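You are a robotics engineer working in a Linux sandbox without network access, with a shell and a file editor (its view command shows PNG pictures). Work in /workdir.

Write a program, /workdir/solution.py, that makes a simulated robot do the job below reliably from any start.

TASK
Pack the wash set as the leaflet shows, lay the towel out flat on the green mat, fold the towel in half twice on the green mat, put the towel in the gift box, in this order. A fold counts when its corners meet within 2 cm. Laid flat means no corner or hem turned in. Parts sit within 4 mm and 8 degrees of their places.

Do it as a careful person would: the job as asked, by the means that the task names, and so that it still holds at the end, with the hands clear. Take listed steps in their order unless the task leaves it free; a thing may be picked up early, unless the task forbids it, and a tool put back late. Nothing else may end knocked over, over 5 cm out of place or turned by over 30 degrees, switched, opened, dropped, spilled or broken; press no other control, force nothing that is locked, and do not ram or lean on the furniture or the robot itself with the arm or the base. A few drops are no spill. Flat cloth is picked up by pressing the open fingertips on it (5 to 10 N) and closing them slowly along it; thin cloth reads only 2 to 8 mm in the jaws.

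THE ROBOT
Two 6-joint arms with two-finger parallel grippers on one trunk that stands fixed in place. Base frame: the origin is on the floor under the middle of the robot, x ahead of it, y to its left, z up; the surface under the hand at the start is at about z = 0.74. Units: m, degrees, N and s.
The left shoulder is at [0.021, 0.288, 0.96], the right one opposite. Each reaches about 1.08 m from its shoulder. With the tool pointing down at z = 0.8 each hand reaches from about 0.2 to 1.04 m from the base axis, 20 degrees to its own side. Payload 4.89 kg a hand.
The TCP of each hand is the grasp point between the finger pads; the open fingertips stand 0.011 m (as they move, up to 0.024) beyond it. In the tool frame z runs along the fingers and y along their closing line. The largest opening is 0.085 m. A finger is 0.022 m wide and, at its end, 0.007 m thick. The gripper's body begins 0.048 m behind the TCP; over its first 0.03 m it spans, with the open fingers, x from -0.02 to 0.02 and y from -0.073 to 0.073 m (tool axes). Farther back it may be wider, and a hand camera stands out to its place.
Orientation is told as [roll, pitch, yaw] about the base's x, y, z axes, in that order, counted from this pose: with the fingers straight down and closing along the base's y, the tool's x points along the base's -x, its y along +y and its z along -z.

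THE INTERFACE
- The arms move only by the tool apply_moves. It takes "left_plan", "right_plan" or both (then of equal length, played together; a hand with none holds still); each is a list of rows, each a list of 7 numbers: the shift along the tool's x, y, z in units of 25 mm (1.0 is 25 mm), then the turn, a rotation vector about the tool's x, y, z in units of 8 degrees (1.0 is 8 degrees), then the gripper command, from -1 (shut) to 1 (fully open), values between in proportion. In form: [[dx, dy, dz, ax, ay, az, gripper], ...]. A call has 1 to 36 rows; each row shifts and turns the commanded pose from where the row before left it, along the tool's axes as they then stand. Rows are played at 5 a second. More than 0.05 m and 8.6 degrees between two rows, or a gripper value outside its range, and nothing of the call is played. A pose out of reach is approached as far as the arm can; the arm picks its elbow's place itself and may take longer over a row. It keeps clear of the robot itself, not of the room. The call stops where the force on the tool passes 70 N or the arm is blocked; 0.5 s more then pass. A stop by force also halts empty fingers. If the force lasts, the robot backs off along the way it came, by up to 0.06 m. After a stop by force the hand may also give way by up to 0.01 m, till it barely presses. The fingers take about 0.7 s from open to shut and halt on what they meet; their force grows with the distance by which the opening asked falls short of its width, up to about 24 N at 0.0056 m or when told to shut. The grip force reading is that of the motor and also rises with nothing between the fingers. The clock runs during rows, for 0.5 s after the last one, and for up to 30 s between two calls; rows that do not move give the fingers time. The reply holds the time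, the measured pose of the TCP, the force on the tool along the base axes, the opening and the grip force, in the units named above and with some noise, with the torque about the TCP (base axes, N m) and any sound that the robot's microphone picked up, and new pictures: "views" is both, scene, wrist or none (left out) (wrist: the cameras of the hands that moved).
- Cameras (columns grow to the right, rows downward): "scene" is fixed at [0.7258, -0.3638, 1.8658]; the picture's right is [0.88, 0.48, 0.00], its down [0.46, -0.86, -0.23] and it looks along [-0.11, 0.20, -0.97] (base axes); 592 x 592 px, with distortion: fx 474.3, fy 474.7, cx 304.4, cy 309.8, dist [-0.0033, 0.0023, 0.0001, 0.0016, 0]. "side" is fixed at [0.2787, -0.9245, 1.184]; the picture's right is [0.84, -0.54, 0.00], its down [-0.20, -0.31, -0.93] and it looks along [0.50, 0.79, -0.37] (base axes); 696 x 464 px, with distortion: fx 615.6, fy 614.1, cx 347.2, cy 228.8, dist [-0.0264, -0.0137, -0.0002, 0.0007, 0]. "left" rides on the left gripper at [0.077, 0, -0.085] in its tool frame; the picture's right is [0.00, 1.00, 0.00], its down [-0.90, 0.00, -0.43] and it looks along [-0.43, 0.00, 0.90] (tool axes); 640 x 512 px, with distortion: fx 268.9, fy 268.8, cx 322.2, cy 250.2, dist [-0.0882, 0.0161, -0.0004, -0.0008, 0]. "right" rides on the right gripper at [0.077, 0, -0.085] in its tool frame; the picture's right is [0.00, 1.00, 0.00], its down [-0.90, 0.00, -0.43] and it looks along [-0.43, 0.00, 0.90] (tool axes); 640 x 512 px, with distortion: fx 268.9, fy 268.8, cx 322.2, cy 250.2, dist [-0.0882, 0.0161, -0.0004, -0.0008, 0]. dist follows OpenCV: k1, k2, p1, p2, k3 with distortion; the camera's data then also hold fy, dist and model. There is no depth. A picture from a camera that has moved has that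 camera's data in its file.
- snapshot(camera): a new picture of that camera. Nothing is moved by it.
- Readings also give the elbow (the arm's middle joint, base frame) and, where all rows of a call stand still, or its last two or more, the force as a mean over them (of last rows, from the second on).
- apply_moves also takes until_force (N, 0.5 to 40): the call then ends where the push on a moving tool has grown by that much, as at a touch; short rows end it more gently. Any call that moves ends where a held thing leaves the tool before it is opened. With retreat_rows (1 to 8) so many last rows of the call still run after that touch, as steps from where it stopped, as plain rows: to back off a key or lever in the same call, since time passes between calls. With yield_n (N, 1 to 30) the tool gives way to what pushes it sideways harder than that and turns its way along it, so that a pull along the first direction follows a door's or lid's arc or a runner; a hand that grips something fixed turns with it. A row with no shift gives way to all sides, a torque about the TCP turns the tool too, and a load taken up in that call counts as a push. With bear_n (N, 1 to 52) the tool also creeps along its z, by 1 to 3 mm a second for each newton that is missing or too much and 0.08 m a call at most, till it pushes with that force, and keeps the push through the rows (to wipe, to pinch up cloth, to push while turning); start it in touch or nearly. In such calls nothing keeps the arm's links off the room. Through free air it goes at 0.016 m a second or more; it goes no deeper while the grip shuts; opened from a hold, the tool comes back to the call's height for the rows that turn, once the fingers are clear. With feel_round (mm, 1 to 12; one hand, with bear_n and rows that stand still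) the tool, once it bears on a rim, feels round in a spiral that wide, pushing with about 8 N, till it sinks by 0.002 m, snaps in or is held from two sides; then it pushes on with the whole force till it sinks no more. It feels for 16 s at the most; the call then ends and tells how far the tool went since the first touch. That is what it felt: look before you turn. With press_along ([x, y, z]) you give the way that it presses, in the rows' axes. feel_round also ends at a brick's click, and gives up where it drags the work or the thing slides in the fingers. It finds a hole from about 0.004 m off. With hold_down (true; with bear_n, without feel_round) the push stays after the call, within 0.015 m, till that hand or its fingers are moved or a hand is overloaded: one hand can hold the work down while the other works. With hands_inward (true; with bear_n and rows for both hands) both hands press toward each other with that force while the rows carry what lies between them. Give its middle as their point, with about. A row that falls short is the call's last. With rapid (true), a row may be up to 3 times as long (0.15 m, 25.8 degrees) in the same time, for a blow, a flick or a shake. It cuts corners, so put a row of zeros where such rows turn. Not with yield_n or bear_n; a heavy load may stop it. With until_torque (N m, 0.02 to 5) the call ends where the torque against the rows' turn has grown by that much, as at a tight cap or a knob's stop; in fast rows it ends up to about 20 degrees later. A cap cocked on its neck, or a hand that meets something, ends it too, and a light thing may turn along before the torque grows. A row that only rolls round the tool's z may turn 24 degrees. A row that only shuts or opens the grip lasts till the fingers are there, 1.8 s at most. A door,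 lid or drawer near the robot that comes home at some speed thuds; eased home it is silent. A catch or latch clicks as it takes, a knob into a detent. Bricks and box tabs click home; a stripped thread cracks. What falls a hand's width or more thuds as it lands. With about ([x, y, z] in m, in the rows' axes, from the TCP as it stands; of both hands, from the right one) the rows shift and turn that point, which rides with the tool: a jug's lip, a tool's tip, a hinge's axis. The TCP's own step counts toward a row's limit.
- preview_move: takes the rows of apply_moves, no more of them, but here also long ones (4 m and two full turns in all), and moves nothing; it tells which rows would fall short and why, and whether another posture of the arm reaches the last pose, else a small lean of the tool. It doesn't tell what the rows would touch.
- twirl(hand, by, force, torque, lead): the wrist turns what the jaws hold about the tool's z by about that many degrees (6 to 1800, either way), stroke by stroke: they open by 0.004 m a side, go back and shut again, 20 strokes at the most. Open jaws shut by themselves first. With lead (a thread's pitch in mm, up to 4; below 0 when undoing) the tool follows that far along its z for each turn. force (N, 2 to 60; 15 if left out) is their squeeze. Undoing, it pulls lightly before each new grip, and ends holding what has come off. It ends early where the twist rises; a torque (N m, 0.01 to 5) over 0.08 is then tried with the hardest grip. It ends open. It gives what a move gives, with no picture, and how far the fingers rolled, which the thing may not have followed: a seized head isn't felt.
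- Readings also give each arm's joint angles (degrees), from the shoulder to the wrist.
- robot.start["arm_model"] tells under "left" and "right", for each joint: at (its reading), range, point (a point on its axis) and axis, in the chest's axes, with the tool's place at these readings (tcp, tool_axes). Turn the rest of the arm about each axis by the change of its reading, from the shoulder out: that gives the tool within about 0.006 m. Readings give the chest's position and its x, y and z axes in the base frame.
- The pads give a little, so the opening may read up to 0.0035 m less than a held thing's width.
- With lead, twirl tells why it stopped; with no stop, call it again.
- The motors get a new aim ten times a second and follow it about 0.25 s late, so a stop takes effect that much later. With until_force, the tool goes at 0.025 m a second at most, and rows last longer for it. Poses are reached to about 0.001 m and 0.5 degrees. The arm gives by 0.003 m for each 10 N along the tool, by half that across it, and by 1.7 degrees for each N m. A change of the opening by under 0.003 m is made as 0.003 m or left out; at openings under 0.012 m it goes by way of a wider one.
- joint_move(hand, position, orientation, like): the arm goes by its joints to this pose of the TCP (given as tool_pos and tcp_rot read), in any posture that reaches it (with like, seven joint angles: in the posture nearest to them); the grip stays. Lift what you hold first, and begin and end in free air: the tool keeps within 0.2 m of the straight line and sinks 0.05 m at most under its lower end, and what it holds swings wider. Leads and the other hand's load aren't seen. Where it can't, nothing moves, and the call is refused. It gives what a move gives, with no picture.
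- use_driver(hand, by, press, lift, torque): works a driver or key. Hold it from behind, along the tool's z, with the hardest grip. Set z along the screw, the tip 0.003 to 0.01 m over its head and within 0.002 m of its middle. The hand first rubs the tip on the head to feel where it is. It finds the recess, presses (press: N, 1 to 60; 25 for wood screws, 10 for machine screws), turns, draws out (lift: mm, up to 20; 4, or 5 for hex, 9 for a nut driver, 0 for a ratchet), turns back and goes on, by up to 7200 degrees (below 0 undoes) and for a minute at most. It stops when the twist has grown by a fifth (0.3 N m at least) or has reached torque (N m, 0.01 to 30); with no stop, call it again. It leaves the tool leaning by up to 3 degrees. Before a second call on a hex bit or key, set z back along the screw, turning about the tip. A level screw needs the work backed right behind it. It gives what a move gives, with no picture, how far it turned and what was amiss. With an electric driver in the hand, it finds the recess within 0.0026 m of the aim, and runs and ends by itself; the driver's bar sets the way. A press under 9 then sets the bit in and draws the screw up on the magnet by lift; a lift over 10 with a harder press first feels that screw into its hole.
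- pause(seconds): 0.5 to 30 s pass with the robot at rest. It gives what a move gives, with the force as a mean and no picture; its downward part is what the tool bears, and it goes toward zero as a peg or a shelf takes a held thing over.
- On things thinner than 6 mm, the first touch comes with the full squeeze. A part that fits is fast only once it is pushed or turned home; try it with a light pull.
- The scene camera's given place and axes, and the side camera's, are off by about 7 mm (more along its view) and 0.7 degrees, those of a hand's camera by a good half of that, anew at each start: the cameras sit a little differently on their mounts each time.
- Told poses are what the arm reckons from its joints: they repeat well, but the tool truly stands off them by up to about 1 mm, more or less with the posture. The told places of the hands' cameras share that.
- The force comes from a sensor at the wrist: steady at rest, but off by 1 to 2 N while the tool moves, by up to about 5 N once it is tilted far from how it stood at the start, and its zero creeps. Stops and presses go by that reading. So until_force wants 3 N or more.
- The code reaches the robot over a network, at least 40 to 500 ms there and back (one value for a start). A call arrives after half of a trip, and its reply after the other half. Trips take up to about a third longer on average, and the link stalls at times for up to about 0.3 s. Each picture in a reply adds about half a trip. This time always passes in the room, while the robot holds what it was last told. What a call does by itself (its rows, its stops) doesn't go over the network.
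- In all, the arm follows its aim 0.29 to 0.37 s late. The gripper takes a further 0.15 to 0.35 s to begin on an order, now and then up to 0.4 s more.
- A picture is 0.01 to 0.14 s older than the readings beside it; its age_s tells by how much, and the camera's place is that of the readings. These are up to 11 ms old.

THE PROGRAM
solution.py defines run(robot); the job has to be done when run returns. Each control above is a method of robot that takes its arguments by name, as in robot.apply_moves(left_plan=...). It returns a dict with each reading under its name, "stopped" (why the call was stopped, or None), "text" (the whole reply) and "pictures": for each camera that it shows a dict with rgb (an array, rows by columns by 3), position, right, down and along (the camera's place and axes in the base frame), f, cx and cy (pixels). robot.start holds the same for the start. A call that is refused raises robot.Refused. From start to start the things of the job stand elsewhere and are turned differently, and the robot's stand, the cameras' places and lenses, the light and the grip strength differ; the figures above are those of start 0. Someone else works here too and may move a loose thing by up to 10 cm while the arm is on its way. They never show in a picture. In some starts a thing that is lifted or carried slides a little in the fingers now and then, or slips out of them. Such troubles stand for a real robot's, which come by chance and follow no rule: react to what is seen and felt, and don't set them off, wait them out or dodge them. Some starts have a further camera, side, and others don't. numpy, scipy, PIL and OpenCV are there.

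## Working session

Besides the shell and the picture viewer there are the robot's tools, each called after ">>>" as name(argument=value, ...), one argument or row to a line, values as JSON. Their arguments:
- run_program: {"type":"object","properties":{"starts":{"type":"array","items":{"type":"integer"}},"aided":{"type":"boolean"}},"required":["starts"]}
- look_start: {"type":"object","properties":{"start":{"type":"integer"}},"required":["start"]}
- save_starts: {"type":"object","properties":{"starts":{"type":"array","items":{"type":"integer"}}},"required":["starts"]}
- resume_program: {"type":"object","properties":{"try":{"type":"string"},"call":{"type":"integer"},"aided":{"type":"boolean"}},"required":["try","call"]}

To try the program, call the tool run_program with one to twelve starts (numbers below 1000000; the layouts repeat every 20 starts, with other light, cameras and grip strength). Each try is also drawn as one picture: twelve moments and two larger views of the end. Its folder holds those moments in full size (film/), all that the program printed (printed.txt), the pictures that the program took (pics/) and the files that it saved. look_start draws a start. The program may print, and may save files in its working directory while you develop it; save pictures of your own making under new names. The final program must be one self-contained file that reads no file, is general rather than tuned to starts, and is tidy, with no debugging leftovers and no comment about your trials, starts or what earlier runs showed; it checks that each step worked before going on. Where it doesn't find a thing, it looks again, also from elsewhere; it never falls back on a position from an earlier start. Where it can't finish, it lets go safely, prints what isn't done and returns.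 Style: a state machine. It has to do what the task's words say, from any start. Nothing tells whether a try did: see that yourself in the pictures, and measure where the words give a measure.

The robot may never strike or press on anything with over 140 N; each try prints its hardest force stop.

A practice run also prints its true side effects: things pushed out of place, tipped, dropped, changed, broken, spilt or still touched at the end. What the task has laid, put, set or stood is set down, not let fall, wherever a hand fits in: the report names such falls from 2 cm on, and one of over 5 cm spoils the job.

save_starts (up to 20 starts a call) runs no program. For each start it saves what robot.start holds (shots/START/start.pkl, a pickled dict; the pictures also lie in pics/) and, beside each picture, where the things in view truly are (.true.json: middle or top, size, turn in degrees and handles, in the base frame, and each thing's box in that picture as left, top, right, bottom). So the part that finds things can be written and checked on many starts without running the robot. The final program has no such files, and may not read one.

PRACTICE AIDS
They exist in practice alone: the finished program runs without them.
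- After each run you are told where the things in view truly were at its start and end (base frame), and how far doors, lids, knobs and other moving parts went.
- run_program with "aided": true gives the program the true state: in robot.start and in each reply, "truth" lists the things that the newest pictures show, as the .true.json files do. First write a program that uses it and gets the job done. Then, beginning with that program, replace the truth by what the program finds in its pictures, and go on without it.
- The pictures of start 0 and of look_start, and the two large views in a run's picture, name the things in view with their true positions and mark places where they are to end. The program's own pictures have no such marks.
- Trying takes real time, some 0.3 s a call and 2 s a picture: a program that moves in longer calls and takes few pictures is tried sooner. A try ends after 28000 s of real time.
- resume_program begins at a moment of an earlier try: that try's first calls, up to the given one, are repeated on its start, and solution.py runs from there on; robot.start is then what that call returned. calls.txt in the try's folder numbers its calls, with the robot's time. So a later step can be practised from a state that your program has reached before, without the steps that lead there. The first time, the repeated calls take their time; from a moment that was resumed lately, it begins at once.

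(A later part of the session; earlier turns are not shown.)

```bash
cd /workdir; ls; ls runs | tail -12; wc -l src/*.py dev/*.py; cat src/g_towel.py
```

```text
__pycache__
dev
pics
runs
shots
solution.py
src
start0
v
011_start0
011_start1
011_start2
011_start6
012_start10
012_start14
012_start17
012_start3
012_start4
012_start7
012_start8
012_start9
   288 src/a_core.py
   131 src/b_marks.py
   135 src/c_items.py
   176 src/d_see.py
    81 src/e_cloth.py
   262 src/f_pack.py
   256 src/g_towel.py
   180 dev/base0.py
    24 dev/cam.py
    48 dev/dbg.py
    24 dev/e1.py
    13 dev/e2.py
    52 dev/e3.py
    85 dev/e4.py
    36 dev/e5.py
   134 dev/e6.py
    39 dev/lib.py
    54 dev/meas.py
     3 dev/mk.py
    48 dev/mock.py
    14 dev/mont.py
    56 dev/p1.py
    21 dev/p2.py
    12 dev/seq.py
    18 dev/t1.py
    12 dev/t10.py
    11 dev/t11.py
    11 dev/t12.py
    19 dev/t13.py
    13 dev/t14.py
    27 dev/t2.py
    26 dev/t3.py
    15 dev/t4.py
    40 dev/t5.py
    26 dev/t6.py
    17 dev/t7.py
    14 dev/t8.py
    15 dev/t9.py
    15 dev/tr.py
     2 dev/v1.py
    34 dev/v2.py
    20 dev/w1.py
    26 dev/ws.py
  2533 total
# ---------------------------------------------------------------- the job: the towel

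PINCH = 0.045             # opening at which a hem is pinched, and so the length that it rolls up
CLEAR = 0.002             # room between the fingertips and cloth that they pass over
P = dict(drop=0.0025, off4=0.008, anchor=0.0, sweep_w=0.024, sweep_z=0.002, sweep=0.06, lead=0.043, lead2=0.05, arc=0.08, w2=0.055, w4=0.07, grip2=0.065)


def poised(hand, xy, z, R, width=0.0, axis=None):
    """A target with the fingertips over xy, their lowest corner at height z.

    The hand leans away from the shoulder, if need be about a given axis, as far as its reach demands.
    """
    across = at_height(-left_of(unit(np.asarray(xy) - (0.06, 0.42 * SIDE[hand]))), 0.0)
    axis = across if axis is None else axis * np.sign(axis @ across)
    for lean in range(0, 51, 2):
        Q = turn(axis, lean) @ R
        drop = 0.011 * abs(Q[2, 0]) + (width / 2 + 0.007) * abs(Q[2, 1])
        p = tcp_for(at_height(xy, z + drop), Q, width)
        if within_reach(hand, p, Q, 0.797):
            break
    return p, Q, width


def jaws_along(inward, yaw):
    """The yaw, near the given one, at which the jaws close along this direction."""
    return yaw + wrap(heading(inward) - 90 - yaw, 180)


@dataclass
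class Hold:
    """A place on the cloth's edge and the way in which a hand takes it."""
    point: np.ndarray
    inward: np.ndarray
    yaw: float


class Job(Packer):
    """Spreads, folds and packs the towel once the wash set is in the box."""

    def __init__(self, robot):
        super().__init__(robot)
        self.mat = self.towel = None

    def after_packing(self):
        self.arms.rise('right', 0.95)
        return self.find_mat

    def waiting(self):
        return at_height(to_base(self.mat, (-0.24, -0.36)), 1.0), tool(45), OPEN

    def find_mat(self):
        """Looks at the mat from several sides, to learn both its place and the left camera's."""
        arms = self.arms
        count = self.attempt('find the mat', 4)
        spot = to_base(self.box, (-0.1 - 0.05 * (count % 2), 0.4 + 0.06 * count))
        arms.move(step(left=poised('left', spot, 1.04, tool(), OPEN), right=PARKED['right']))
        views = [arms.look('left')]
        rough, score = search_mark(views[0], MAT, spot + (0.05, 0), (0.36, 0.4))
        if score < 0.4:
            return self.find_mat
        for x, y, z, yaw in ((-0.1, -0.06, 0.93, 50), (-0.04, 0.06, 0.95, -60), (-0.03, 0.22, 1.02, 0)):
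            arms.go('left', poised('left', to_base(rough, (x, y)), z, tool(yaw), OPEN))
            views.append(arms.look('left'))
        self.mat, mount, share = fit_mark(views, MAT, rough, (0.014, 0.008, 0.005, 0.003), calibrate=True)
        if share < 0.5:
            return self.find_mat
        arms.mount['left'] = mount
        self.look_at_towel(aside=0.26)
        return self.judge_spread

    def look_at_towel(self, layers=1, aside=0.05):
        """Takes the towel's outline from above; looks from elsewhere if it isn't in the picture's middle."""
        arms = self.arms
        for other in (0.25, 0.0, 0.4, -0.12, None):
            lookout = poised('left', to_base(self.mat, (-0.01, aside)), 1.04, tool(), OPEN)
            arms.move(step(left=lookout, right=self.waiting(), speed=0.24))
            self.towel = find_towel(arms.look('left'), self.mat, MAT_TOP + LAYER * (layers - 0.5))
            if self.towel:
                other = to_local(self.mat, self.towel.middle)[1]
                if abs(other - aside) < 0.16:
                    return
            aside = other
            if aside is None:
                break
        raise Failed('could not find the towel')

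    def pinch(self, holds, width=PINCH, layers=1):
        """Presses one finger on the cloth and lets the other sweep its edge up against it."""
        arms = self.arms
        pressed = P['drop'] * layers
        above, near = {}, {}
        for hand, hold in holds.items():
            R = turn(at_height(-left_of(hold.inward), 0.0), math.degrees(pressed / width)) @ tool(hold.yaw)
            middle = hold.point + hold.inward * (width / 2 - 0.002)
            near[hand] = poised(hand, middle, MAT_TOP + 0.002 + 0.0035 * layers, R, width, at_height(hold.inward, 0.0))
            above[hand] = poised(hand, middle, MAT_TOP + 0.07, R, width, at_height(hold.inward, 0.0))
        arms.move(step(**above, speed=0.24), step(**above), step(**near, speed=0.1))
        widths = np.concatenate([[width] * 5, np.linspace(width, 0.013 * layers ** 0.5, round(width / 0.005))[1:]])
        plans = {}
        for hand, hold in holds.items():
            inward = near[hand][1].T @ at_height(hold.inward, 0.0) * (1, 1, 0)
            plans[hand] = [[*(P['anchor'] * inward * (wider - w) / 2 / 0.025 + ((0.004 * (-1) ** i, 0, 0) if wider > w else 0)), 0, 0, 0, grip_command(w)]
                           for i, (wider, w) in enumerate(zip(widths, widths[1:]))] + [[0, 0, 0, 0, 0, 0, -1]] * 3
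            arms.opening[hand] = 0.0
        arms.play(plans, bear_n=7)
        if all(self.has_cloth(hand) for hand in holds):
            return True
        self.let_go(holds, width)
        return False

    def has_cloth(self, hand):
        return self.arms.gap(hand) > 0.002

    def tips(self, hand):
        p, R = self.arms.pose(hand)
        return (p + R[:, 2] * tip_reach(self.arms.gap(hand)))[:2]

    def let_go(self, hands, width=PINCH):
        arms = self.arms
        opened = {hand: (arms.aim[hand][0] + 0.001 * UP, None, width) for hand in hands}
        arms.move(step(**opened), step(**opened, rows=3),
                  step(**{hand: (arms.aim[hand][0] + 0.07 * UP, None, None) for hand in hands}, speed=0.1))

    def stroke_out(self, ends, outward, layers):
        """Opens the jaws on a hem that is rolled back over the cloth, and strokes it out flat."""
        z, width = MAT_TOP + layers * LAYER + P['sweep_z'], P['sweep_w'] * layers ** 0.3

        def leg(way, lift, **pace):
            return step(**{hand: poised(hand, xy + way * outward, z + lift, tool(yaw), width)
                           for hand, (xy, yaw) in ends.items()}, **pace)
        way = P['sweep'] + width / 2 - 0.012
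        self.arms.move(leg(0, 0), leg(0, 0, rows=3), leg(way / 2, 0, speed=0.05), leg(way, 0, speed=0.05), leg(way - 0.01, 0.06, speed=0.12))

    def judge_spread(self):
        towel = self.towel
        local = to_local(self.mat, towel.points)
        on_mat = (abs(local) < MAT_HALF).all()
        if towel.sides().min() > 0.283 and towel.area > 0.94 * TOWEL ** 2 and on_mat:
            return self.fold_first
        hem = towel.near_hem()
        if hem is not None and to_local(self.mat, hem[0])[1] < 0.0:
            return self.spread
        return self.drag

    def drag(self):
        """Pulls the heap open over the mat by the corner that is nearest to it."""
        self.attempt('pull the towel open', 6)
        towel = self.towel
        i, _ = max(towel.vertices(), key=lambda vertex: min(vertex[1], 90) / 900 - towel.points[vertex[0], 1])
        inward = towel.inward(i)
        hold = Hold(towel.points[i] + 0.002 * inward, inward, jaws_along(inward, 0))
        if self.pinch({'left': hold}):
            path = [(self.tips('left') - 0.02 * inward, 0.765, hold.yaw), (to_base(self.mat, (0.07, 0.0)), 0.765, 0),
                    (to_base(self.mat, (-0.035, -0.115)), 0.76, -35), (to_base(self.mat, (-0.05, -0.13)), 0.75, -35)]
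            self.arms.go('left', *[poised('left', xy, z, tool(yaw)) for xy, z, yaw in path], speed=0.15)
            self.let_go(['left'])
        self.look_at_towel()
        return self.judge_spread

    def near_holds(self, right, left):
        """Holds for both hands at the ends of a hem that faces the robot."""
        along = unit(left - right)
        inward = -left_of(along)
        return {hand: Hold(self.towel.edge(end - SIDE[hand] * 0.015 * along, inward), inward,
                           jaws_along(inward, -90 * SIDE[hand])) for hand, end in (('right', right), ('left', left))}

    def spread(self):
        """Lets the towel hang by a hem and draws it flat over the table's edge."""
        self.attempt('lay the towel flat', 7)
        holds = self.near_holds(*self.towel.near_hem())
        if self.pinch(holds):
            start = {hand: self.tips(hand) for hand in HANDS}
            span = np.linalg.norm(start['left'] - start['right'])
            right = 0.008 - span / 2

            def ends(x):
                return {hand: (to_base(self.mat, (x, right + span * (hand == 'left'))), self.mat[2] - 90 * SIDE[hand])
                        for hand in HANDS}

            def leg(x, z, **pace):
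                return step(**{hand: poised(hand, xy, z, tool(yaw)) for hand, (xy, yaw) in ends(x).items()}, **pace)
            last = TOWEL / 2 - 0.02 - P['lead']
            done = self.arms.move(step(**{hand: poised(hand, start[hand], 0.8, tool(holds[hand].yaw)) for hand in HANDS}, speed=0.12),
                                  leg(-0.16, 0.98), leg(TABLE_EDGE - 0.07, 1.0), leg(TABLE_EDGE - 0.06, 0.88, speed=0.15),
                                  leg(TABLE_EDGE + 0.02, 0.81, speed=0.15), leg(-0.05, 0.775, speed=0.15),
                                  leg(last - 0.03, 0.757, speed=0.12), leg(last, MAT_TOP + LAYER + CLEAR, speed=0.08))
            self.stroke_out(ends(last), direction(self.mat[2]), 1)
        self.look_at_towel()
        return self.judge_spread

    def fold_over(self, holds, goals, outward, layers):
        """Carries the pinched edge in an arc to the opposite edge and strokes it out there."""
        start = {hand: self.tips(hand) for hand in holds}
        low = MAT_TOP + 2 * layers * LAYER + CLEAR
        ends = {hand: (goals[hand], jaws_along(outward, hold.yaw)) for hand, hold in holds.items()}
        legs = [step(**{hand: poised(hand, start[hand] + share * (xy - start[hand]), low + lift * P['arc'],
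                                     tool(holds[hand].yaw + share * (yaw - holds[hand].yaw)))
                        for hand, (xy, yaw) in ends.items()}, speed=0.12)
                for share, lift in ((0.06, 0.3), (0.25, 0.8), (0.5, 1.0), (0.72, 0.7), (0.88, 0.25), (1.0, 0.0))]
        self.arms.move(*legs)
        self.stroke_out(ends, outward, 2 * layers)

    def fold_first(self):
        self.attempt('fold the towel', 5)
        near_right, far_right, far_left, near_left = self.towel.corners()
        holds = self.near_holds(near_right, near_left)
        if not self.pinch(holds):
            self.look_at_towel()
            return self.judge_spread
        along = unit(far_left - far_right)
        outward = -left_of(along)
        half = np.linalg.norm(self.tips('left') - self.tips('right')) / 2
        goals = {hand: (far_left + far_right) / 2 + SIDE[hand] * half * along - P['lead'] * outward for hand in HANDS}
        self.fold_over(holds, goals, outward, 1)
        self.look_at_towel(2)
        self.nudge_test()
        return self.fold_second

    def fold_second(self):
        self.attempt('fold the towel again', 4)
        near_right, far_right, far_left, near_left = self.towel.corners()
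        outward = unit(far_right + near_right - far_left - near_left)
        point = self.towel.edge(far_left + P['grip2'] * unit(near_left - far_left), outward)
        holds = {'left': Hold(point, outward, jaws_along(outward, 0))}
        if self.pinch(holds, P['w2'], 2):
            goal = self.towel.edge(far_right + P['grip2'] * unit(near_right - far_right), -outward) - P['lead2'] * outward
            self.fold_over(holds, {'left': goal}, outward, 2)
            self.look_at_towel(4)
            return self.pack_towel
        self.look_at_towel(2)
        return self.fold_second

    def pack_towel(self):
        self.attempt('take the folded towel', 3)
        arms = self.arms
        near_right, far_right, far_left, near_left = self.towel.corners()
        inward = unit(far_left + near_left - far_right - near_right)
        hold = Hold(self.towel.edge((near_right + far_right) / 2 + P['off4'] * unit(far_right - near_right), inward), inward, jaws_along(inward, 0))
        arms.move(step(left=PARKED['left']))
        if not self.pinch({'right': hold}, P['w4'], 4):
            self.look_at_towel(4)
            return self.pack_towel
        start = self.tips('right')
        R = tool(self.box[2])
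        path = [(start + 0.01 * inward, 0.8, tool(hold.yaw)), (start + 0.03 * inward, 0.92, tool(hold.yaw))]
        path += [(to_base(self.box, (0.008, y)), z, R) for y, z in ((0.14, 0.92), (0.135, 0.875), (0.1, 0.83), (0.07, 0.79), (0.045, 0.76))]
        arms.go('right', *[poised('right', *point) for point in path[:3]], speed=0.12)
        self.probe('hang')
        arms.go('right', *[poised('right', *point) for point in path[3:]], speed=0.08)
        self.probe('laid')
        self.let_go(['right'], 0.06)
        arms.go('right', poised('right', to_base(self.box, (-0.02, 0.06)), 0.95, tool(), OPEN))
        arms.look('right')
        return None
```

```bash
cd /workdir; cat src/a_core.py src/e_cloth.py
```

```text
"""Pack the wash set, lay the towel flat, fold it twice and put it in the gift box.

Lengths are in metres and angles in degrees, in the robot's base frame. A pose is a pair of a
position and a rotation matrix; a pose on the table is an array (x, y, yaw).
"""
import itertools
import math
from dataclasses import dataclass

import cv2
import numpy as np
from scipy.ndimage import gaussian_filter1d, map_coordinates, maximum_filter1d
from scipy.optimize import least_squares, minimize
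from scipy.spatial.transform import Rotation

TABLE = 0.74
UP = np.array([0.0, 0.0, 1.0])
HANDS = ('left', 'right')
SIDE = {'left': 1, 'right': -1}
OPEN = 0.085


class Failed(Exception):
    """A step of the job cannot be finished."""


# ---------------------------------------------------------------- geometry

def unit(v):
    return np.asarray(v, float) / np.linalg.norm(v)


def wrap(angle, period=360.0):
    return (angle + period / 2) % period - period / 2


def heading(v):
    return math.degrees(math.atan2(v[1], v[0]))


def direction(angle):
    return np.array([math.cos(math.radians(angle)), math.sin(math.radians(angle))])


def left_of(v):
    return np.array([-v[1], v[0]])


def at_height(xy, z):
    xy = np.asarray(xy, float)[..., :2]
    return np.concatenate([xy, np.broadcast_to(z, xy.shape[:-1])[..., None]], axis=-1)


def turn(axis, angle):
    return Rotation.from_rotvec(np.asarray(axis, float) * angle, degrees=True).as_matrix()


def rotation_vector(R):
    return Rotation.from_matrix(R).as_rotvec(degrees=True)


def compose(outer, inner):
    return outer[0] + outer[1] @ inner[0], outer[1] @ inner[1]


def inverse(pose):
    return -pose[0] @ pose[1], pose[1].T


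def to_base(place, points):
    """Base coordinates of points that are given relative to a pose on the table."""
    u = direction(place[2])
    return np.asarray(points) @ np.array([u, left_of(u)]) + place[:2]


def to_local(place, points):
    u = direction(place[2])
    return (np.asarray(points)[..., :2] - place[:2]) @ np.array([u, left_of(u)]).T


def orientation(rpy):
    return Rotation.from_euler('xyz', rpy, degrees=True).as_matrix() @ np.diag([-1.0, 1.0, -1.0])


def tool(yaw=0.0, tilt=0.0):
    """Fingers down; a positive tilt points them away from the camera's side."""
    return orientation([0.0, -tilt, yaw])


def tip_reach(width):
    """How far the fingertips stand beyond the TCP at this opening."""
    return math.sqrt(0.0575 ** 2 - (width / 2 - 0.0057) ** 2) - 0.033


def tcp_for(tip, R, width):
    return np.asarray(tip, float) - R[:, 2] * tip_reach(width)


def finger_points(width):
    """Points on the outside of both fingers and their linkage, from the tips, in tool axes."""
    w = width / 2
    profile = ((0.0, 0.011, w + 0.007), (0.014, 0.011, w + 0.008), (0.028, 0.011, w + 0.01),
               (0.037, 0.014, w + 0.017), (0.046, 0.02, w + 0.031), (0.06, 0.02, max(w + 0.031, 0.045)),
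               (0.085, 0.02, max(w + 0.031, 0.064)))
    return np.array([(x, side * y, -back) for back, half, outer in profile for side in (-1, 1)
                     for x in (-half, 0, half) for y in (outer, (outer + w) / 2, w + 1e-4)])


def finger_hulls(pose, width):
    points = finger_points(width)
    back = -points[:, 2]
    clouds = [points[(points[:, 1] * side > 0) & (back > near) & (back < far)]
              for side in (-1, 1) for near, far in ((-1, 0.03), (0.02, 0.04), (0.03, 0.07), (0.05, 1))]
    return [pose[0] + (cloud + UP * tip_reach(width)) @ pose[1].T for cloud in clouds + [points[back > 0.07]]]


def within_reach(hand, tcp, R, limit=0.803):
    """Whether upper arm and forearm span the way to this pose without being fully stretched."""
    side = SIDE[hand]
    wrist = np.asarray(tcp) - 0.242 * R[:, 2] - [0.06, 0.42 * side, 0.96]
    azimuth = heading(wrist) + side * math.degrees(math.asin(min(1.0, 0.134 / np.hypot(*wrist[:2]))))
    across = at_height(left_of(direction(azimuth)), 0.0)
    return np.linalg.norm(wrist - 0.1 * unit(np.cross(R[:, 2], across)) + side * 0.134 * across) < limit


# ---------------------------------------------------------------- cameras

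class View:
    """A picture with its camera; `mount` corrects the told place (shift, turn; camera axes)."""

    def __init__(self, picture, mount=np.zeros(6)):
        self.picture = picture
        self.rgb = picture['rgb']
        self.hidden = np.zeros(self.rgb.shape[:2], np.uint8)
        told = np.array([picture['right'], picture['down'], picture['along']], float).T
        self.position = np.array(picture['position']) + told @ mount[:3]
        self.axes = told @ Rotation.from_rotvec(mount[3:]).as_matrix()
        self.focal = np.array([picture['f'], picture.get('fy', picture['f'])])
        self.centre = np.array([picture['cx'], picture['cy']])
        self.dist = np.array(picture.get('dist', [0.0] * 5), float)

    def remounted(self, mount):
        view = View(self.picture, mount)
        view.hidden = self.hidden
        return view

    def silhouette(self, clouds, grow):
        """Where in the picture the convex hulls of these clouds of points are."""
        mask = np.zeros_like(self.hidden)
        for cloud in clouds:
            pixels = np.clip(self.project(cloud), -2000, 2000)
            cv2.fillConvexPoly(mask, cv2.convexHull(np.round(pixels).astype(np.int32)), 1)
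        return cv2.dilate(mask, np.ones((2 * grow + 1,) * 2, np.uint8))

    def hide(self, clouds, grow):
        self.hidden = self.hidden | self.silhouette(clouds, grow)

    def distort(self, xy):
        k1, k2, p1, p2, k3 = self.dist
        x, y = xy[..., 0], xy[..., 1]
        r2 = np.minimum(x * x + y * y, 4.0)
        gain = 1 + r2 * (k1 + r2 * (k2 + r2 * k3))
        return np.stack([x * gain + 2 * p1 * x * y + p2 * (r2 + 2 * x * x),
                         y * gain + 2 * p2 * x * y + p1 * (r2 + 2 * y * y)], axis=-1)

    def project(self, points):
        local = (points - self.position) @ self.axes
        return self.distort(local[..., :2] / np.maximum(local[..., 2:], 1e-4)) * self.focal + self.centre

    def on_plane(self, pixels, z):
        """Where the rays through these pixels meet the level plane at height z."""
        seen = (np.asarray(pixels, float) - self.centre) / self.focal
        xy = seen
        for _ in range(10):
            xy = xy + seen - self.distort(xy)
        rays = at_height(xy, 1.0) @ self.axes.T
        return self.position[:2] + rays[..., :2] * (z - self.position[2]) / rays[..., 2:]

    def shows(self, pixels):
        """Which of these pixels lie in the picture with nothing known in front of them."""
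        inside = ((pixels > 2) & (pixels < np.array(self.rgb.shape[1::-1]) - 3)).all(axis=-1)
        return inside & (self.sample(self.hidden, pixels) == 0)

    def sample(self, image, pixels):
        """The image's values at an array of pixels, zero outside the picture."""
        grid = pixels.astype(np.float32).reshape(-1, pixels.shape[-2], 2)
        values = cv2.remap(image, grid, None, cv2.INTER_LINEAR)
        return values.reshape(pixels.shape[:-1] + image.shape[2:])

    def plan(self, image, grid, z):
        """The image as seen from straight above, on a grid of (x, y) at height z."""
        return self.sample(image, self.project(at_height(grid, z)))


def grid_round(centre, half, cell):
    xs, ys = (c + np.arange(-round(h / cell), round(h / cell) + 1) * cell for c, h in zip(centre, half))
    return np.stack(np.meshgrid(xs, ys, indexing='ij'), axis=-1)


# ---------------------------------------------------------------- arms

def step(left=None, right=None, speed=0.2, rows=1):
    """One leg of a move. Each hand takes (position, rotation, opening); None keeps a value."""
    return {'left': left, 'right': right, 'speed': speed, 'rows': rows}


def grip_command(width):
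    return float(np.clip(2 * width / OPEN - 1, -1, 1))


def steadied(asked, measured):
    """The best guess of the commanded pose; an arm that has arrived stands a little off it."""
    shift, spin = measured[0] - asked[0], rotation_vector(asked[1].T @ measured[1])
    if np.linalg.norm(shift) > 0.0018 or np.linalg.norm(spin) > 0.8:
        return measured
    return asked[0] + 0.3 * shift, asked[1] @ turn(spin, 0.3)


class Arms:
    """Moves the hands through poses in the base frame and keeps the newest readings."""

    def __init__(self, robot):
        self.robot = robot
        self.reading = robot.start
        self.aim = {hand: self.pose(hand) for hand in HANDS}
        self.opening = {hand: OPEN for hand in HANDS}
        self.mount = {camera: np.zeros(6) for camera in (*HANDS, 'scene')}

    def pose(self, hand):
        return np.array(self.reading[hand + '_tool_pos']), orientation(self.reading[hand + '_tcp_rot'])

    def gap(self, hand):
        return self.reading[hand + '_finger_gap']

    def look(self, camera):
        view = View(self.robot.snapshot(camera=camera)['pictures'][camera], self.mount[camera])
        if camera in HANDS:
            view.hide(finger_hulls(self.pose(camera), self.gap(camera)), 3)
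        return view

    def play(self, plans, **options):
        """Plays rows; True if they ran to their end."""
        for first in range(0, len(next(iter(plans.values()))), 36):
            rows = {hand + '_plan': np.array(plan[first:first + 36]).tolist() for hand, plan in plans.items()}
            self.reading = self.robot.apply_moves(**rows, **options)
            if self.reading['stopped']:
                break
        self.aim.update({hand: self.pose(hand) for hand in plans})
        return not self.reading['stopped']

    def move(self, *steps, **options):
        hands = [hand for hand in HANDS if any(leg[hand] for leg in steps)]
        now = {hand: (*self.aim[hand], self.opening[hand]) for hand in hands}
        plans = {hand: [] for hand in hands}
        for leg in steps:
            goal = {hand: [old if new is None else new for old, new in zip(now[hand], leg[hand] or now[hand])]
                    for hand in hands}
            shift = {hand: np.asarray(goal[hand][0], float) - now[hand][0] for hand in hands}
            spin = {hand: rotation_vector(now[hand][1].T @ goal[hand][1]) for hand in hands}
            count = math.ceil(max([leg['rows']] + [np.linalg.norm(v) * 5 / leg['speed'] for v in shift.values()]
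                                  + [np.linalg.norm(v) / 8.4 for v in spin.values()]))
            for hand in hands:
                widths = np.linspace(now[hand][2], goal[hand][2], count + 1)[1:]
                for i, width in enumerate(widths):
                    R = now[hand][1] @ turn(spin[hand], i / count)
                    plans[hand].append([*(R.T @ shift[hand] / count / 0.025), *(spin[hand] / count / 8),
                                        grip_command(width)])
            now = goal
        finished = self.play(plans, **options)
        for hand in hands:
            p, R, self.opening[hand] = now[hand]
            self.aim[hand] = steadied((np.asarray(p, float), R), self.pose(hand))
        return finished

    def go(self, hand, *targets, speed=0.2, **options):
        return self.move(*[step(**{hand: target}, speed=speed) for target in targets], **options)

    def shift(self, hand, *shifts, **options):
        return self.go(hand, *[(p, None, None) for p in self.aim[hand][0] + np.cumsum(shifts, axis=0)], **options)

    def rise(self, hand, z, speed=0.15):
        if self.aim[hand][0][2] < z:
            self.go(hand, (at_height(self.aim[hand][0], z), None, None), speed=speed)

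    def grip(self, hand, width):
        return self.move(step(**{hand: (None, None, width)}), step(**{hand: (None, None, width)}, rows=2))


# ---------------------------------------------------------------- seeing the towel

TOWEL = 0.30
LAYER = 0.006
TABLE_EDGE = -0.22        # the table's near edge, counted from the mat's middle


class Outline:
    """The towel's outline from above: points 2 mm apart, anticlockwise."""

    def __init__(self, points):
        points = gaussian_filter1d(points, 1.5, axis=0, mode='wrap')
        area = cv2.contourArea(points.astype(np.float32), True)
        ring = np.vstack([points, points[:1]])[::1 if area > 0 else -1]
        run = np.concatenate([[0], np.cumsum(np.linalg.norm(np.diff(ring, axis=0), axis=1))])
        self.points = np.stack([np.interp(np.arange(0, run[-1], 0.002), run, column) for column in ring.T], axis=1)
        self.area = abs(area)
        moments = cv2.moments(self.points.astype(np.float32) * 1000)
        self.middle = np.array([moments['m10'], moments['m01']]) / moments['m00'] / 1000

    def vertices(self, span=7):
        """Index and turning angle of each outward corner."""
        before = self.points - np.roll(self.points, span, axis=0)
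        after = np.roll(before, -span, axis=0)
        angle = wrap(np.degrees(np.arctan2(*after.T[::-1]) - np.arctan2(*before.T[::-1])))
        peaks = (angle > 25) & (angle >= maximum_filter1d(angle, 2 * span + 1, mode='wrap'))
        return [(i, angle[i]) for i in np.flatnonzero(peaks)]

    def inward(self, i, span=15):
        """The direction that halves the corner at this index."""
        legs = self.points[[i - span, (i + span) % len(self.points)]] - self.points[i]
        return unit(unit(legs[0]) + unit(legs[1]))

    def near_hem(self):
        """Right and left end of the best straight stretch that faces the robot, or None."""
        best = (0.06, None)
        for (i, _), (k, _) in itertools.permutations(self.vertices(), 2):
            stretch = np.roll(self.points, -i, axis=0)[:(k - i) % len(self.points) + 1]
            left, right = stretch[0], stretch[-1]
            length, skew = np.linalg.norm(left - right), abs(wrap(heading(left - right) - 90))
            bow = abs((stretch - right) @ left_of(unit(left - right))).max()
            score = length - 4 * max(bow - 0.007, 0) - skew / 400
            if 0.17 < length < 1.05 * TOWEL and skew < 55 and score > best[0]:
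                best = (score, (right, left))
        return best[1]

    def edge(self, point, inward):
        """Where a finger that comes along `inward` toward this point meets the cloth."""
        offsets = self.points - point
        lane = (abs(offsets @ left_of(inward)) < 0.01) & (np.linalg.norm(offsets, axis=1) < 0.06)
        return point + inward * (offsets[lane] @ inward).min(initial=0.06)

    def corners(self):
        """Near right, far right, far left and near left corner, taking the shape for a rectangle."""
        yaw = wrap(cv2.minAreaRect(self.points.astype(np.float32) * 1000)[2], 90)
        return np.array([self.points[(self.points @ direction(yaw + angle)).argmax()] for angle in (-135, -45, 45, 135)])

    def sides(self):
        """Lengths of the right, far, left and near side."""
        corners = self.corners()
        return np.linalg.norm(np.roll(corners, -1, axis=0) - corners, axis=1)


def find_towel(view, mat, z):
    """The outline of the largest yellow patch on the table, taken to lie at height z, or None."""
    grid = to_base(mat, grid_round((0.055, 0.12), (0.27, 0.42), 0.001))
    rgb = view.plan(cv2.GaussianBlur(view.rgb.astype(np.float32), (0, 0), 0.6), grid, z)
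    red, blue = np.moveaxis(chroma(rgb), -1, 0)
    warm = (red > -0.02) & (rgb[..., 0] > 40) & (view.plan(view.hidden, grid, z) == 0)
    yellow = -red - blue
    wood = np.percentile(yellow[warm], 20) if warm.any() else 0.0
    mask = (warm & (yellow > min(wood + 0.25, 0.55))).astype(np.uint8)
    disc = cv2.getStructuringElement(cv2.MORPH_ELLIPSE, (5, 5))
    mask = cv2.morphologyEx(cv2.morphologyEx(mask, cv2.MORPH_OPEN, disc), cv2.MORPH_CLOSE, disc)
    contours, _ = cv2.findContours(mask, cv2.RETR_EXTERNAL, cv2.CHAIN_APPROX_NONE)
    largest = max(contours, key=cv2.contourArea, default=None)
    if largest is None or cv2.contourArea(largest) < 8000:
        return None
    return Outline(grid[largest[:, 0, 1], largest[:, 0, 0]])
```

```bash
cd /workdir; cat src/f_pack.py src/b_marks.py
```

```text
# ---------------------------------------------------------------- the job: packing

PARKED = {hand: (np.array([0.42, 0.55 * SIDE[hand], 1.08]), tool(), OPEN) for hand in HANDS}
CRUISE = 0.9              # height of the empty hand over the standing items
CARRY = TABLE + 0.128     # height of a carried item's foot
FOUND = 0.14              # least merit of an item that counts as seen
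HOPS = [np.zeros(2)] + [radius * direction(360 * (i * stride) / count)
                        for radius, count, stride in ((0.0012, 6, 1), (0.0023, 11, 4), (0.0034, 16, 7))
                        for i in range(count)]


class Worker:
    """What all states share. A state is a method that acts and returns the next state."""

    def __init__(self, robot):
        self.arms = Arms(robot)
        self.tries = {}

    def attempt(self, what, limit):
        """Counts a try at something and gives up when there have been too many."""
        self.tries[what] = self.tries.get(what, 0) + 1
        if self.tries[what] > limit:
            raise Failed(f'could not {what}')
        return self.tries[what] - 1


class Packer(Worker):
    """Puts the wash set into its pockets with the right hand."""

    def __init__(self, robot):
        super().__init__(robot)
        self.box = self.white = None
        self.standing, self.packed = {}, []
        self.name = self.grasp = self.held = None

    def seats(self):
        return {name: seat(self.box, name) for name in self.packed}

    def find_box(self):
        arms = self.arms
        count = self.attempt('find the gift box', 5)
        if count == 0:
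            views = [View(arms.robot.start['pictures'][camera]) for camera in ('scene', 'right')]
        else:
            lookout = ([0.5 + 0.1 * (count % 2), -0.15 * count, 1.08], tool(), OPEN)
            arms.move(step(left=PARKED['left'], right=lookout))
            views = [arms.look('right'), arms.look('scene')]
        self.box, score = max((search_mark(view, insert_mark(POCKETS)) for view in views), key=lambda r: r[1])
        return self.calibrate if score > 0.58 else self.find_box

    def calibrate(self):
        """Looks at the pockets from several sides, to learn both their place and the camera's."""
        arms, mark = self.arms, insert_mark(POCKETS)
        arms.move(step(left=PARKED['left'], right=(at_height(to_base(self.box, (-0.1, -0.1)), 0.99), tool(), OPEN)))
        views = [arms.look('right')]
        rough, score = search_mark(views[0], mark, self.box[:2], (0.28, 0.34), 0.002)
        if score < 0.5:
            return self.find_box
        for yaw in (70, 0, -70):
            arms.go('right', (at_height(to_base(rough, (-0.035, -0.104)), CRUISE), tool(yaw), OPEN))
            views.append(arms.look('right'))
        self.box, mount, share = fit_mark(views, mark, rough, (0.009, 0.006, 0.004, 0.002, 0.002), calibrate=True)
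        if share < 0.7:
            arms.rise('right', 1.0)
            return self.find_box
        arms.mount['right'] = mount
        bare = to_base(self.box, grid_round((0.025, -0.11), (0.006, 0.04), 0.002))
        self.white = chroma(np.median(views[2].remounted(mount).plan(views[2].rgb, bare, INSERT_TOP), axis=(0, 1)))
        return self.survey

    def survey(self):
        """Finds the items that are still to be packed."""
        arms = self.arms
        count = self.attempt('find the wash set', 14)
        arms.rise('right', CRUISE)
        views = []
        for y in (-0.22, -0.04, 0.14):
            spot = to_base(self.box, (-0.21 + 0.05 * (count % 3), y + 0.04 * (count % 2)))
            arms.go('right', (at_height(spot, 0.985), tool(), OPEN), speed=0.24)
            views.append(arms.look('right'))
        self.track_box(views[1])
        spots = to_base(self.box, grid_round((-0.06, 0.02), (0.21, 0.33), 0.006))
        self.standing = {}
        for name in ITEMS:
            if name not in self.packed:
                pose, merit = Finder(ITEMS[name], views, self.white).standing(spots)
                if merit > FOUND:
                    self.standing[name] = pose
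        return self.choose_item

    def track_box(self, view, held=()):
        """Updates the box's pose from the empty pockets; False if they are not to be seen."""
        view = view.remounted(self.arms.mount['right'])
        view.hide([*held, *(cloud for name, pose in self.seats().items() for cloud in body_of(ITEMS[name], pose))], 2)
        mark = insert_mark([name for name in POCKETS if name not in self.packed])
        box, _, share = fit_mark([view], mark, self.box, (0.005, 0.003, 0.002, 0.0015))
        if share < 0.6:
            rough, _ = search_mark(view, mark, self.box[:2], (0.26, 0.32), 0.002)
            box, _, share = fit_mark([view], mark, rough, (0.008, 0.005, 0.003, 0.002, 0.0015))
        if share >= 0.6:
            self.box = box
        return share >= 0.6

    def choose_item(self):
        due = [[name for name in names if name not in self.packed] for names in LEAFLET_STEPS]
        if not any(due):
            return self.after_packing
        seen = [name for name in next(filter(None, due)) if name in self.standing]
        if not seen:
            return self.survey
        self.name = seen[0]
        return self.approach

    def plan(self):
        others = {name: pose for name, pose in self.standing.items() if name != self.name}
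        self.grasp = plan_grasp(self.name, self.standing[self.name], seat(self.box, self.name), others, self.seats())
        if self.grasp is None:
            raise Failed(f'the {self.name} is out of reach')
        return self.grasp.hand_pose(self.standing[self.name][0], self.grasp.pick_yaw)

    def approach(self):
        """Hovers over the item and makes sure that it and its neighbours are still there."""
        arms, item = self.arms, ITEMS[self.name]
        count = self.attempt(f'take the {self.name}', 6)
        p, R = self.plan()
        arms.rise('right', CRUISE)
        arms.go('right', (at_height(p, CRUISE), R, self.grasp.width + JAW_PLAY), speed=0.24)
        view = arms.look('right')
        before = self.standing[self.name]
        pose, merit = Finder(item, [view], self.white).refine(before, 2.0)
        if merit < FOUND or np.linalg.norm(pose[0] - before[0]) > 0.005:
            return self.survey
        self.standing[self.name] = pose
        for name, other in self.standing.items():
            near = 0 < np.linalg.norm(other[0] - pose[0]) < 0.12
            in_sight = view.shows(view.project(np.vstack(body_of(ITEMS[name], other)))[None]).mean() > 0.8
            if count == 0 and near and in_sight and Finder(ITEMS[name], [view], self.white).refine(other, 1.0)[1] < 0.06:
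                return self.survey
        return self.take

    def take(self):
        arms, pose = self.arms, self.standing[self.name]
        p, R = self.plan()
        width = self.grasp.width
        arms.go('right', (at_height(p, CRUISE), R, width + JAW_PLAY))
        if arms.go('right', (p, R, None), speed=0.025, until_force=6):
            arms.grip('right', max(width - 0.009, 0.0))
            if abs(arms.gap('right') - width) < 0.004:
                foot, axes = compose(inverse(arms.pose('right')), pose)
                twist = heading(R[:, 0]) - heading(pose[1][:, 0])
                axes = axes @ turn(UP, twist if ITEMS[self.name].is_round else 0)
                self.held = (foot * (1, 0, 1), axes)
                return self.carry
            arms.grip('right', width + JAW_PLAY)
        return self.survey

    def holding(self):
        return self.arms.gap('right') > self.grasp.width - 0.0055

    def hand_for(self, foot, R):
        return foot - R @ self.held[0], R, None

    def sighting(self):
        view = self.arms.look('right')
        return view, self.arms.pose('right')

    def fit_held(self, sightings):
        """Corrects the item's pose in the hand; it may have slid between the fingers."""
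        item = ITEMS[self.name]
        across = abs(self.held[1][1]) > 0.7
        views = [(view, compose(hand, self.held)) for view, hand in sightings]
        fits = []
        for slide, lean, sink in ((1.5, 1.0, 0.15), (4.0, 4.0, 7.0)):
            spread = [*np.where(across[:2], 0.7, slide), sink, *np.where(across[:2], lean, 0.6), 1.0 - item.is_round]
            fits.append(fit_item(item, views, spread, self.grasp.height + 0.01))
        change, _ = fits[1] if fits[1][1] > fits[0][1] + 0.045 else fits[0]
        self.held = compose(self.held, change)

    def carry(self):
        """Brings the item over its pocket and measures both there, in the same pictures."""
        arms, item = self.arms, ITEMS[self.name]
        R = tool(self.grasp.put_yaw, self.grasp.tilt)
        start = compose(arms.aim['right'], self.held)[0]
        goal = seat(self.box, self.name)[0]
        short = to_base(self.box, (min(POCKETS[self.name][0][0] - 0.06, -0.03), POCKETS[self.name][0][1]))
        lifted = arms.shift('right', UP * (CARRY - start[2]), speed=0.12)
        if not (lifted and arms.go('right', self.hand_for(at_height(short, CARRY), R)) and self.holding()):
            return self.lost
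        first = self.sighting()
        self.track_box(first[0], body_of(item, compose(first[1], self.held)))
        moved = seat(self.box, self.name)[0] - goal
        if np.linalg.norm(moved) > 0.008:
            self.attempt('reach the gift box', 4)
            return self.carry
        if not arms.go('right', self.hand_for(at_height(goal, INSERT_TOP + 0.04), R), speed=0.12):
            return self.lost
        second = self.sighting()
        self.fit_held([first, second])
        self.track_box(second[0], body_of(item, compose(second[1], self.held)))
        return self.insert

    def insert(self):
        """Lowers the item till it touches; where it lands on the pocket's rim, hops a little aside."""
        arms, item = self.arms, ITEMS[self.name]
        goal, axes = seat(self.box, self.name)
        R = tool(self.grasp.put_yaw, self.grasp.tilt)
        now = R @ self.held[1]
        lean = np.cross(now[:, 2], UP)
        if np.linalg.norm(lean) > 0.03:
            R = turn(lean, math.degrees(1)) @ R
        if not item.is_round:
            R = turn(UP, wrap(heading(axes[:, 0]) - heading(now[:, 0]), 180) / 2) @ R
        arms.go('right', self.hand_for(at_height(goal, INSERT_TOP + 0.008), R), speed=0.06)
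        last = HOPS[0]
        for hop in HOPS:
            if hop is not last:
                arms.shift('right', UP * 0.003, at_height(hop - last, 0.0), speed=0.02)
            last = hop
            arms.shift('right', -UP * 0.036, speed=0.02, until_force=4)
            if not self.holding():
                return self.lost
            if compose(arms.pose('right'), self.held)[0][2] < INSERT_TOP - 0.006:
                return self.set_down
        return self.put_back

    def set_down(self):
        arms = self.arms
        if compose(arms.pose('right'), self.held)[0][2] > BOX_FLOOR + 0.002:
            arms.shift('right', -UP * 0.018, speed=0.015, until_force=12)
        arms.grip('right', self.grasp.width + 0.008)
        arms.rise('right', CRUISE - 0.012, speed=0.1)
        self.held = None
        del self.standing[self.name]
        return self.check_seat

    def check_seat(self):
        arms, item = self.arms, ITEMS[self.name]
        view = arms.look('right')
        _, merit = Finder(item, [view], self.white).refine(seat(self.box, self.name), 0.7)
        arms.go('right', (at_height(arms.aim['right'][0] - (0.04, 0, 0), CRUISE), None, None))
        if merit < FOUND:
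            return self.survey
        self.packed.append(self.name)
        return self.choose_item

    def put_back(self):
        """Stands the item where it was taken, to try again with a fresh grip."""
        arms = self.arms
        foot = self.standing[self.name][0]
        R = tool(self.grasp.pick_yaw, self.grasp.tilt)
        here = compose(arms.aim['right'], self.held)[0]
        arms.go('right', self.hand_for(at_height(here - (0.04, 0, 0), CARRY), arms.aim['right'][1]),
                self.hand_for(at_height(foot, CARRY), R), self.hand_for(foot + 0.02 * UP, R), speed=0.12)
        arms.shift('right', -UP * 0.03, speed=0.02, until_force=4)
        return self.lost

    def lost(self):
        self.arms.grip('right', self.grasp.width + JAW_PLAY)
        self.held = None
        return self.survey


# ---------------------------------------------------------------- box, mat and camera mounts

BOX_HALF = np.array([0.11, 0.17])
BOX_FLOOR = TABLE + 0.004
BOX_RIM = TABLE + 0.04
INSERT_TOP = TABLE + 0.026
MAT_HALF = np.array([0.185, 0.19])
MAT_TOP = TABLE + 0.002

# The leaflet's plan from above: each pocket's middle in the box, and its radius or half sides.
POCKETS = {
    'mug': ((0.068, -0.078), (0.0262,)),
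    'shampoo': ((0.068, -0.142), (0.01655,)),
    'toothpaste': ((-0.008, -0.061), (0.01305,)),
    'toothbrush': ((-0.008, -0.102), (0.0086, 0.0106)),
    'shower gel': ((-0.008, -0.144), (0.01655,)),
    'soap': ((-0.074, -0.076), (0.0123, 0.0263)),
    'floss': ((-0.074, -0.139), (0.0093, 0.0193)),
}


def rim(centre, half, count):
    """Points on a circle or a rectangle, with their outward normals."""
    if len(half) == 1:
        normals = np.array([direction(360 * i / count) for i in range(count)])
        return centre + normals * half[0], normals
    normals = np.repeat([[1.0, 0.0], [0.0, 1.0], [-1.0, 0.0], [0.0, -1.0]], count // 4, axis=0)
    along = np.tile(np.linspace(-0.75, 0.75, count // 4), 4)[:, None]
    return centre + (normals + along * normals[:, ::-1]) * half, normals


def within(points, centre, half):
    if len(half) == 1:
        return np.linalg.norm(points - centre, axis=-1) < half[0]
    return (abs(points - centre) < half).all(axis=-1)


def redness(rgb):
    rgb = rgb.astype(np.float32)
    return rgb[..., 0] - rgb[..., 1]


def lightness(rgb):
    return rgb.astype(np.float32).mean(axis=-1)


def box_colours(points):
    picture = np.empty(points.shape[:-1] + (3,), np.float32)
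    picture[:] = (140, 105, 65)
    picture[within(points, (0, 0), BOX_HALF)] = (25, 75, 80)
    picture[within(points, (0, -0.1045), (0.106, 0.0615))] = (170, 160, 140)
    for pocket in POCKETS.values():
        picture[within(points, *pocket)] = (40, 60, 60)
    return picture


def mat_colours(points):
    return np.where(within(points, (0, 0), MAT_HALF)[..., None], (45, 100, 70), (140, 105, 65)).astype(np.float32)


@dataclass
class Mark:
    """A flat thing of known outline; `contrast` rises along the outline's normals."""
    height: float
    half: np.ndarray
    colours: callable
    contrast: callable
    points: np.ndarray
    normals: np.ndarray


def insert_mark(names):
    points, normals = zip(*[rim(*POCKETS[name], 28) for name in names])
    return Mark(INSERT_TOP, BOX_HALF, box_colours, lightness, np.vstack(points), np.vstack(normals))


MAT = Mark(MAT_TOP, MAT_HALF, mat_colours, redness, *rim((0, 0), MAT_HALF, 120))


def search_mark(view, mark, centre=(0.8, -0.05), half=(0.45, 0.8), cell=0.003):
    """The rough pose of a mark in one picture, and how well it matches there (up to 1)."""
    grid = grid_round(centre, half, cell)
    above = view.plan(view.rgb, grid, mark.height).astype(np.float32)
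    patch = grid_round((0, 0), mark.half + 0.015, cell)
    best = (None, -1.0)
    for yaw in range(-24, 25, 2):
        match = cv2.matchTemplate(above, mark.colours(to_local(np.array([0, 0, yaw]), patch)), cv2.TM_CCOEFF_NORMED)
        _, score, _, (col, row) = cv2.minMaxLoc(match)
        if score > best[1]:
            best = (np.array([*(grid[row, col] - patch[0, 0]), yaw]), score)
    return best


def find_edges(view, mark, place, reach):
    """Pixels at which the mark's outline is seen, and which of its points they belong to."""
    offsets = np.linspace(-reach, reach, 41)
    lines = to_base(place, mark.points[:, None] + mark.normals[:, None] * offsets[:, None])
    pixels = view.project(at_height(lines, mark.height))
    profile = map_coordinates(mark.contrast(view.rgb), [pixels[..., 1], pixels[..., 0]], order=3)
    slope = gaussian_filter1d(profile, 0.0006 / (offsets[1] - offsets[0]), axis=1, order=1, mode='nearest')
    peak = slope.argmax(axis=1)
    good = view.shows(pixels).all(axis=1) & (peak > 1) & (peak < 39) & (profile[:, -1] > profile[:, 0] + 12)
    return pixels[good, peak[good]], good


def fit_mark(views, mark, place, reaches, calibrate=False):
    """Fits the mark's pose, and if asked the camera's mount, to the outline in these views.

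    Returns pose, mount and the share of the outline in sight that agrees with them.
    """
    def seen(x):
        return [view.remounted(x[3:] / 1000) for view in views] if calibrate else views

    def pose(x):
        return place + x[:3] * (0.001, 0.001, 0.3)

    def misfit(x):
        gaps = [((to_local(pose(x), view.on_plane(pixels, mark.height)) - mark.points[good])
                 * mark.normals[good]).sum(axis=1) for view, (pixels, good) in zip(seen(x), edges)]
        return np.concatenate([1000 * np.concatenate(gaps), (0.02, 0.02, 0.02 if calibrate else 0.2) * x[:3], 0.1 * x[3:]])

    x = np.zeros(9 if calibrate else 3)
    for reach in reaches:
        edges = [find_edges(view, mark, pose(x), reach) for view in seen(x)]
        x = least_squares(misfit, x, loss='cauchy', f_scale=150 * reach).x
    agreeing = (abs(misfit(x)[:-len(x)]) < 300 * reaches[-1]).sum()
    outline = at_height(to_base(pose(x), mark.points), mark.height)
    in_sight = sum(view.shows(view.project(outline)[None]).sum() for view in seen(x))
    return pose(x), x[3:] / 1000, agreeing / max(in_sight, 8)
```

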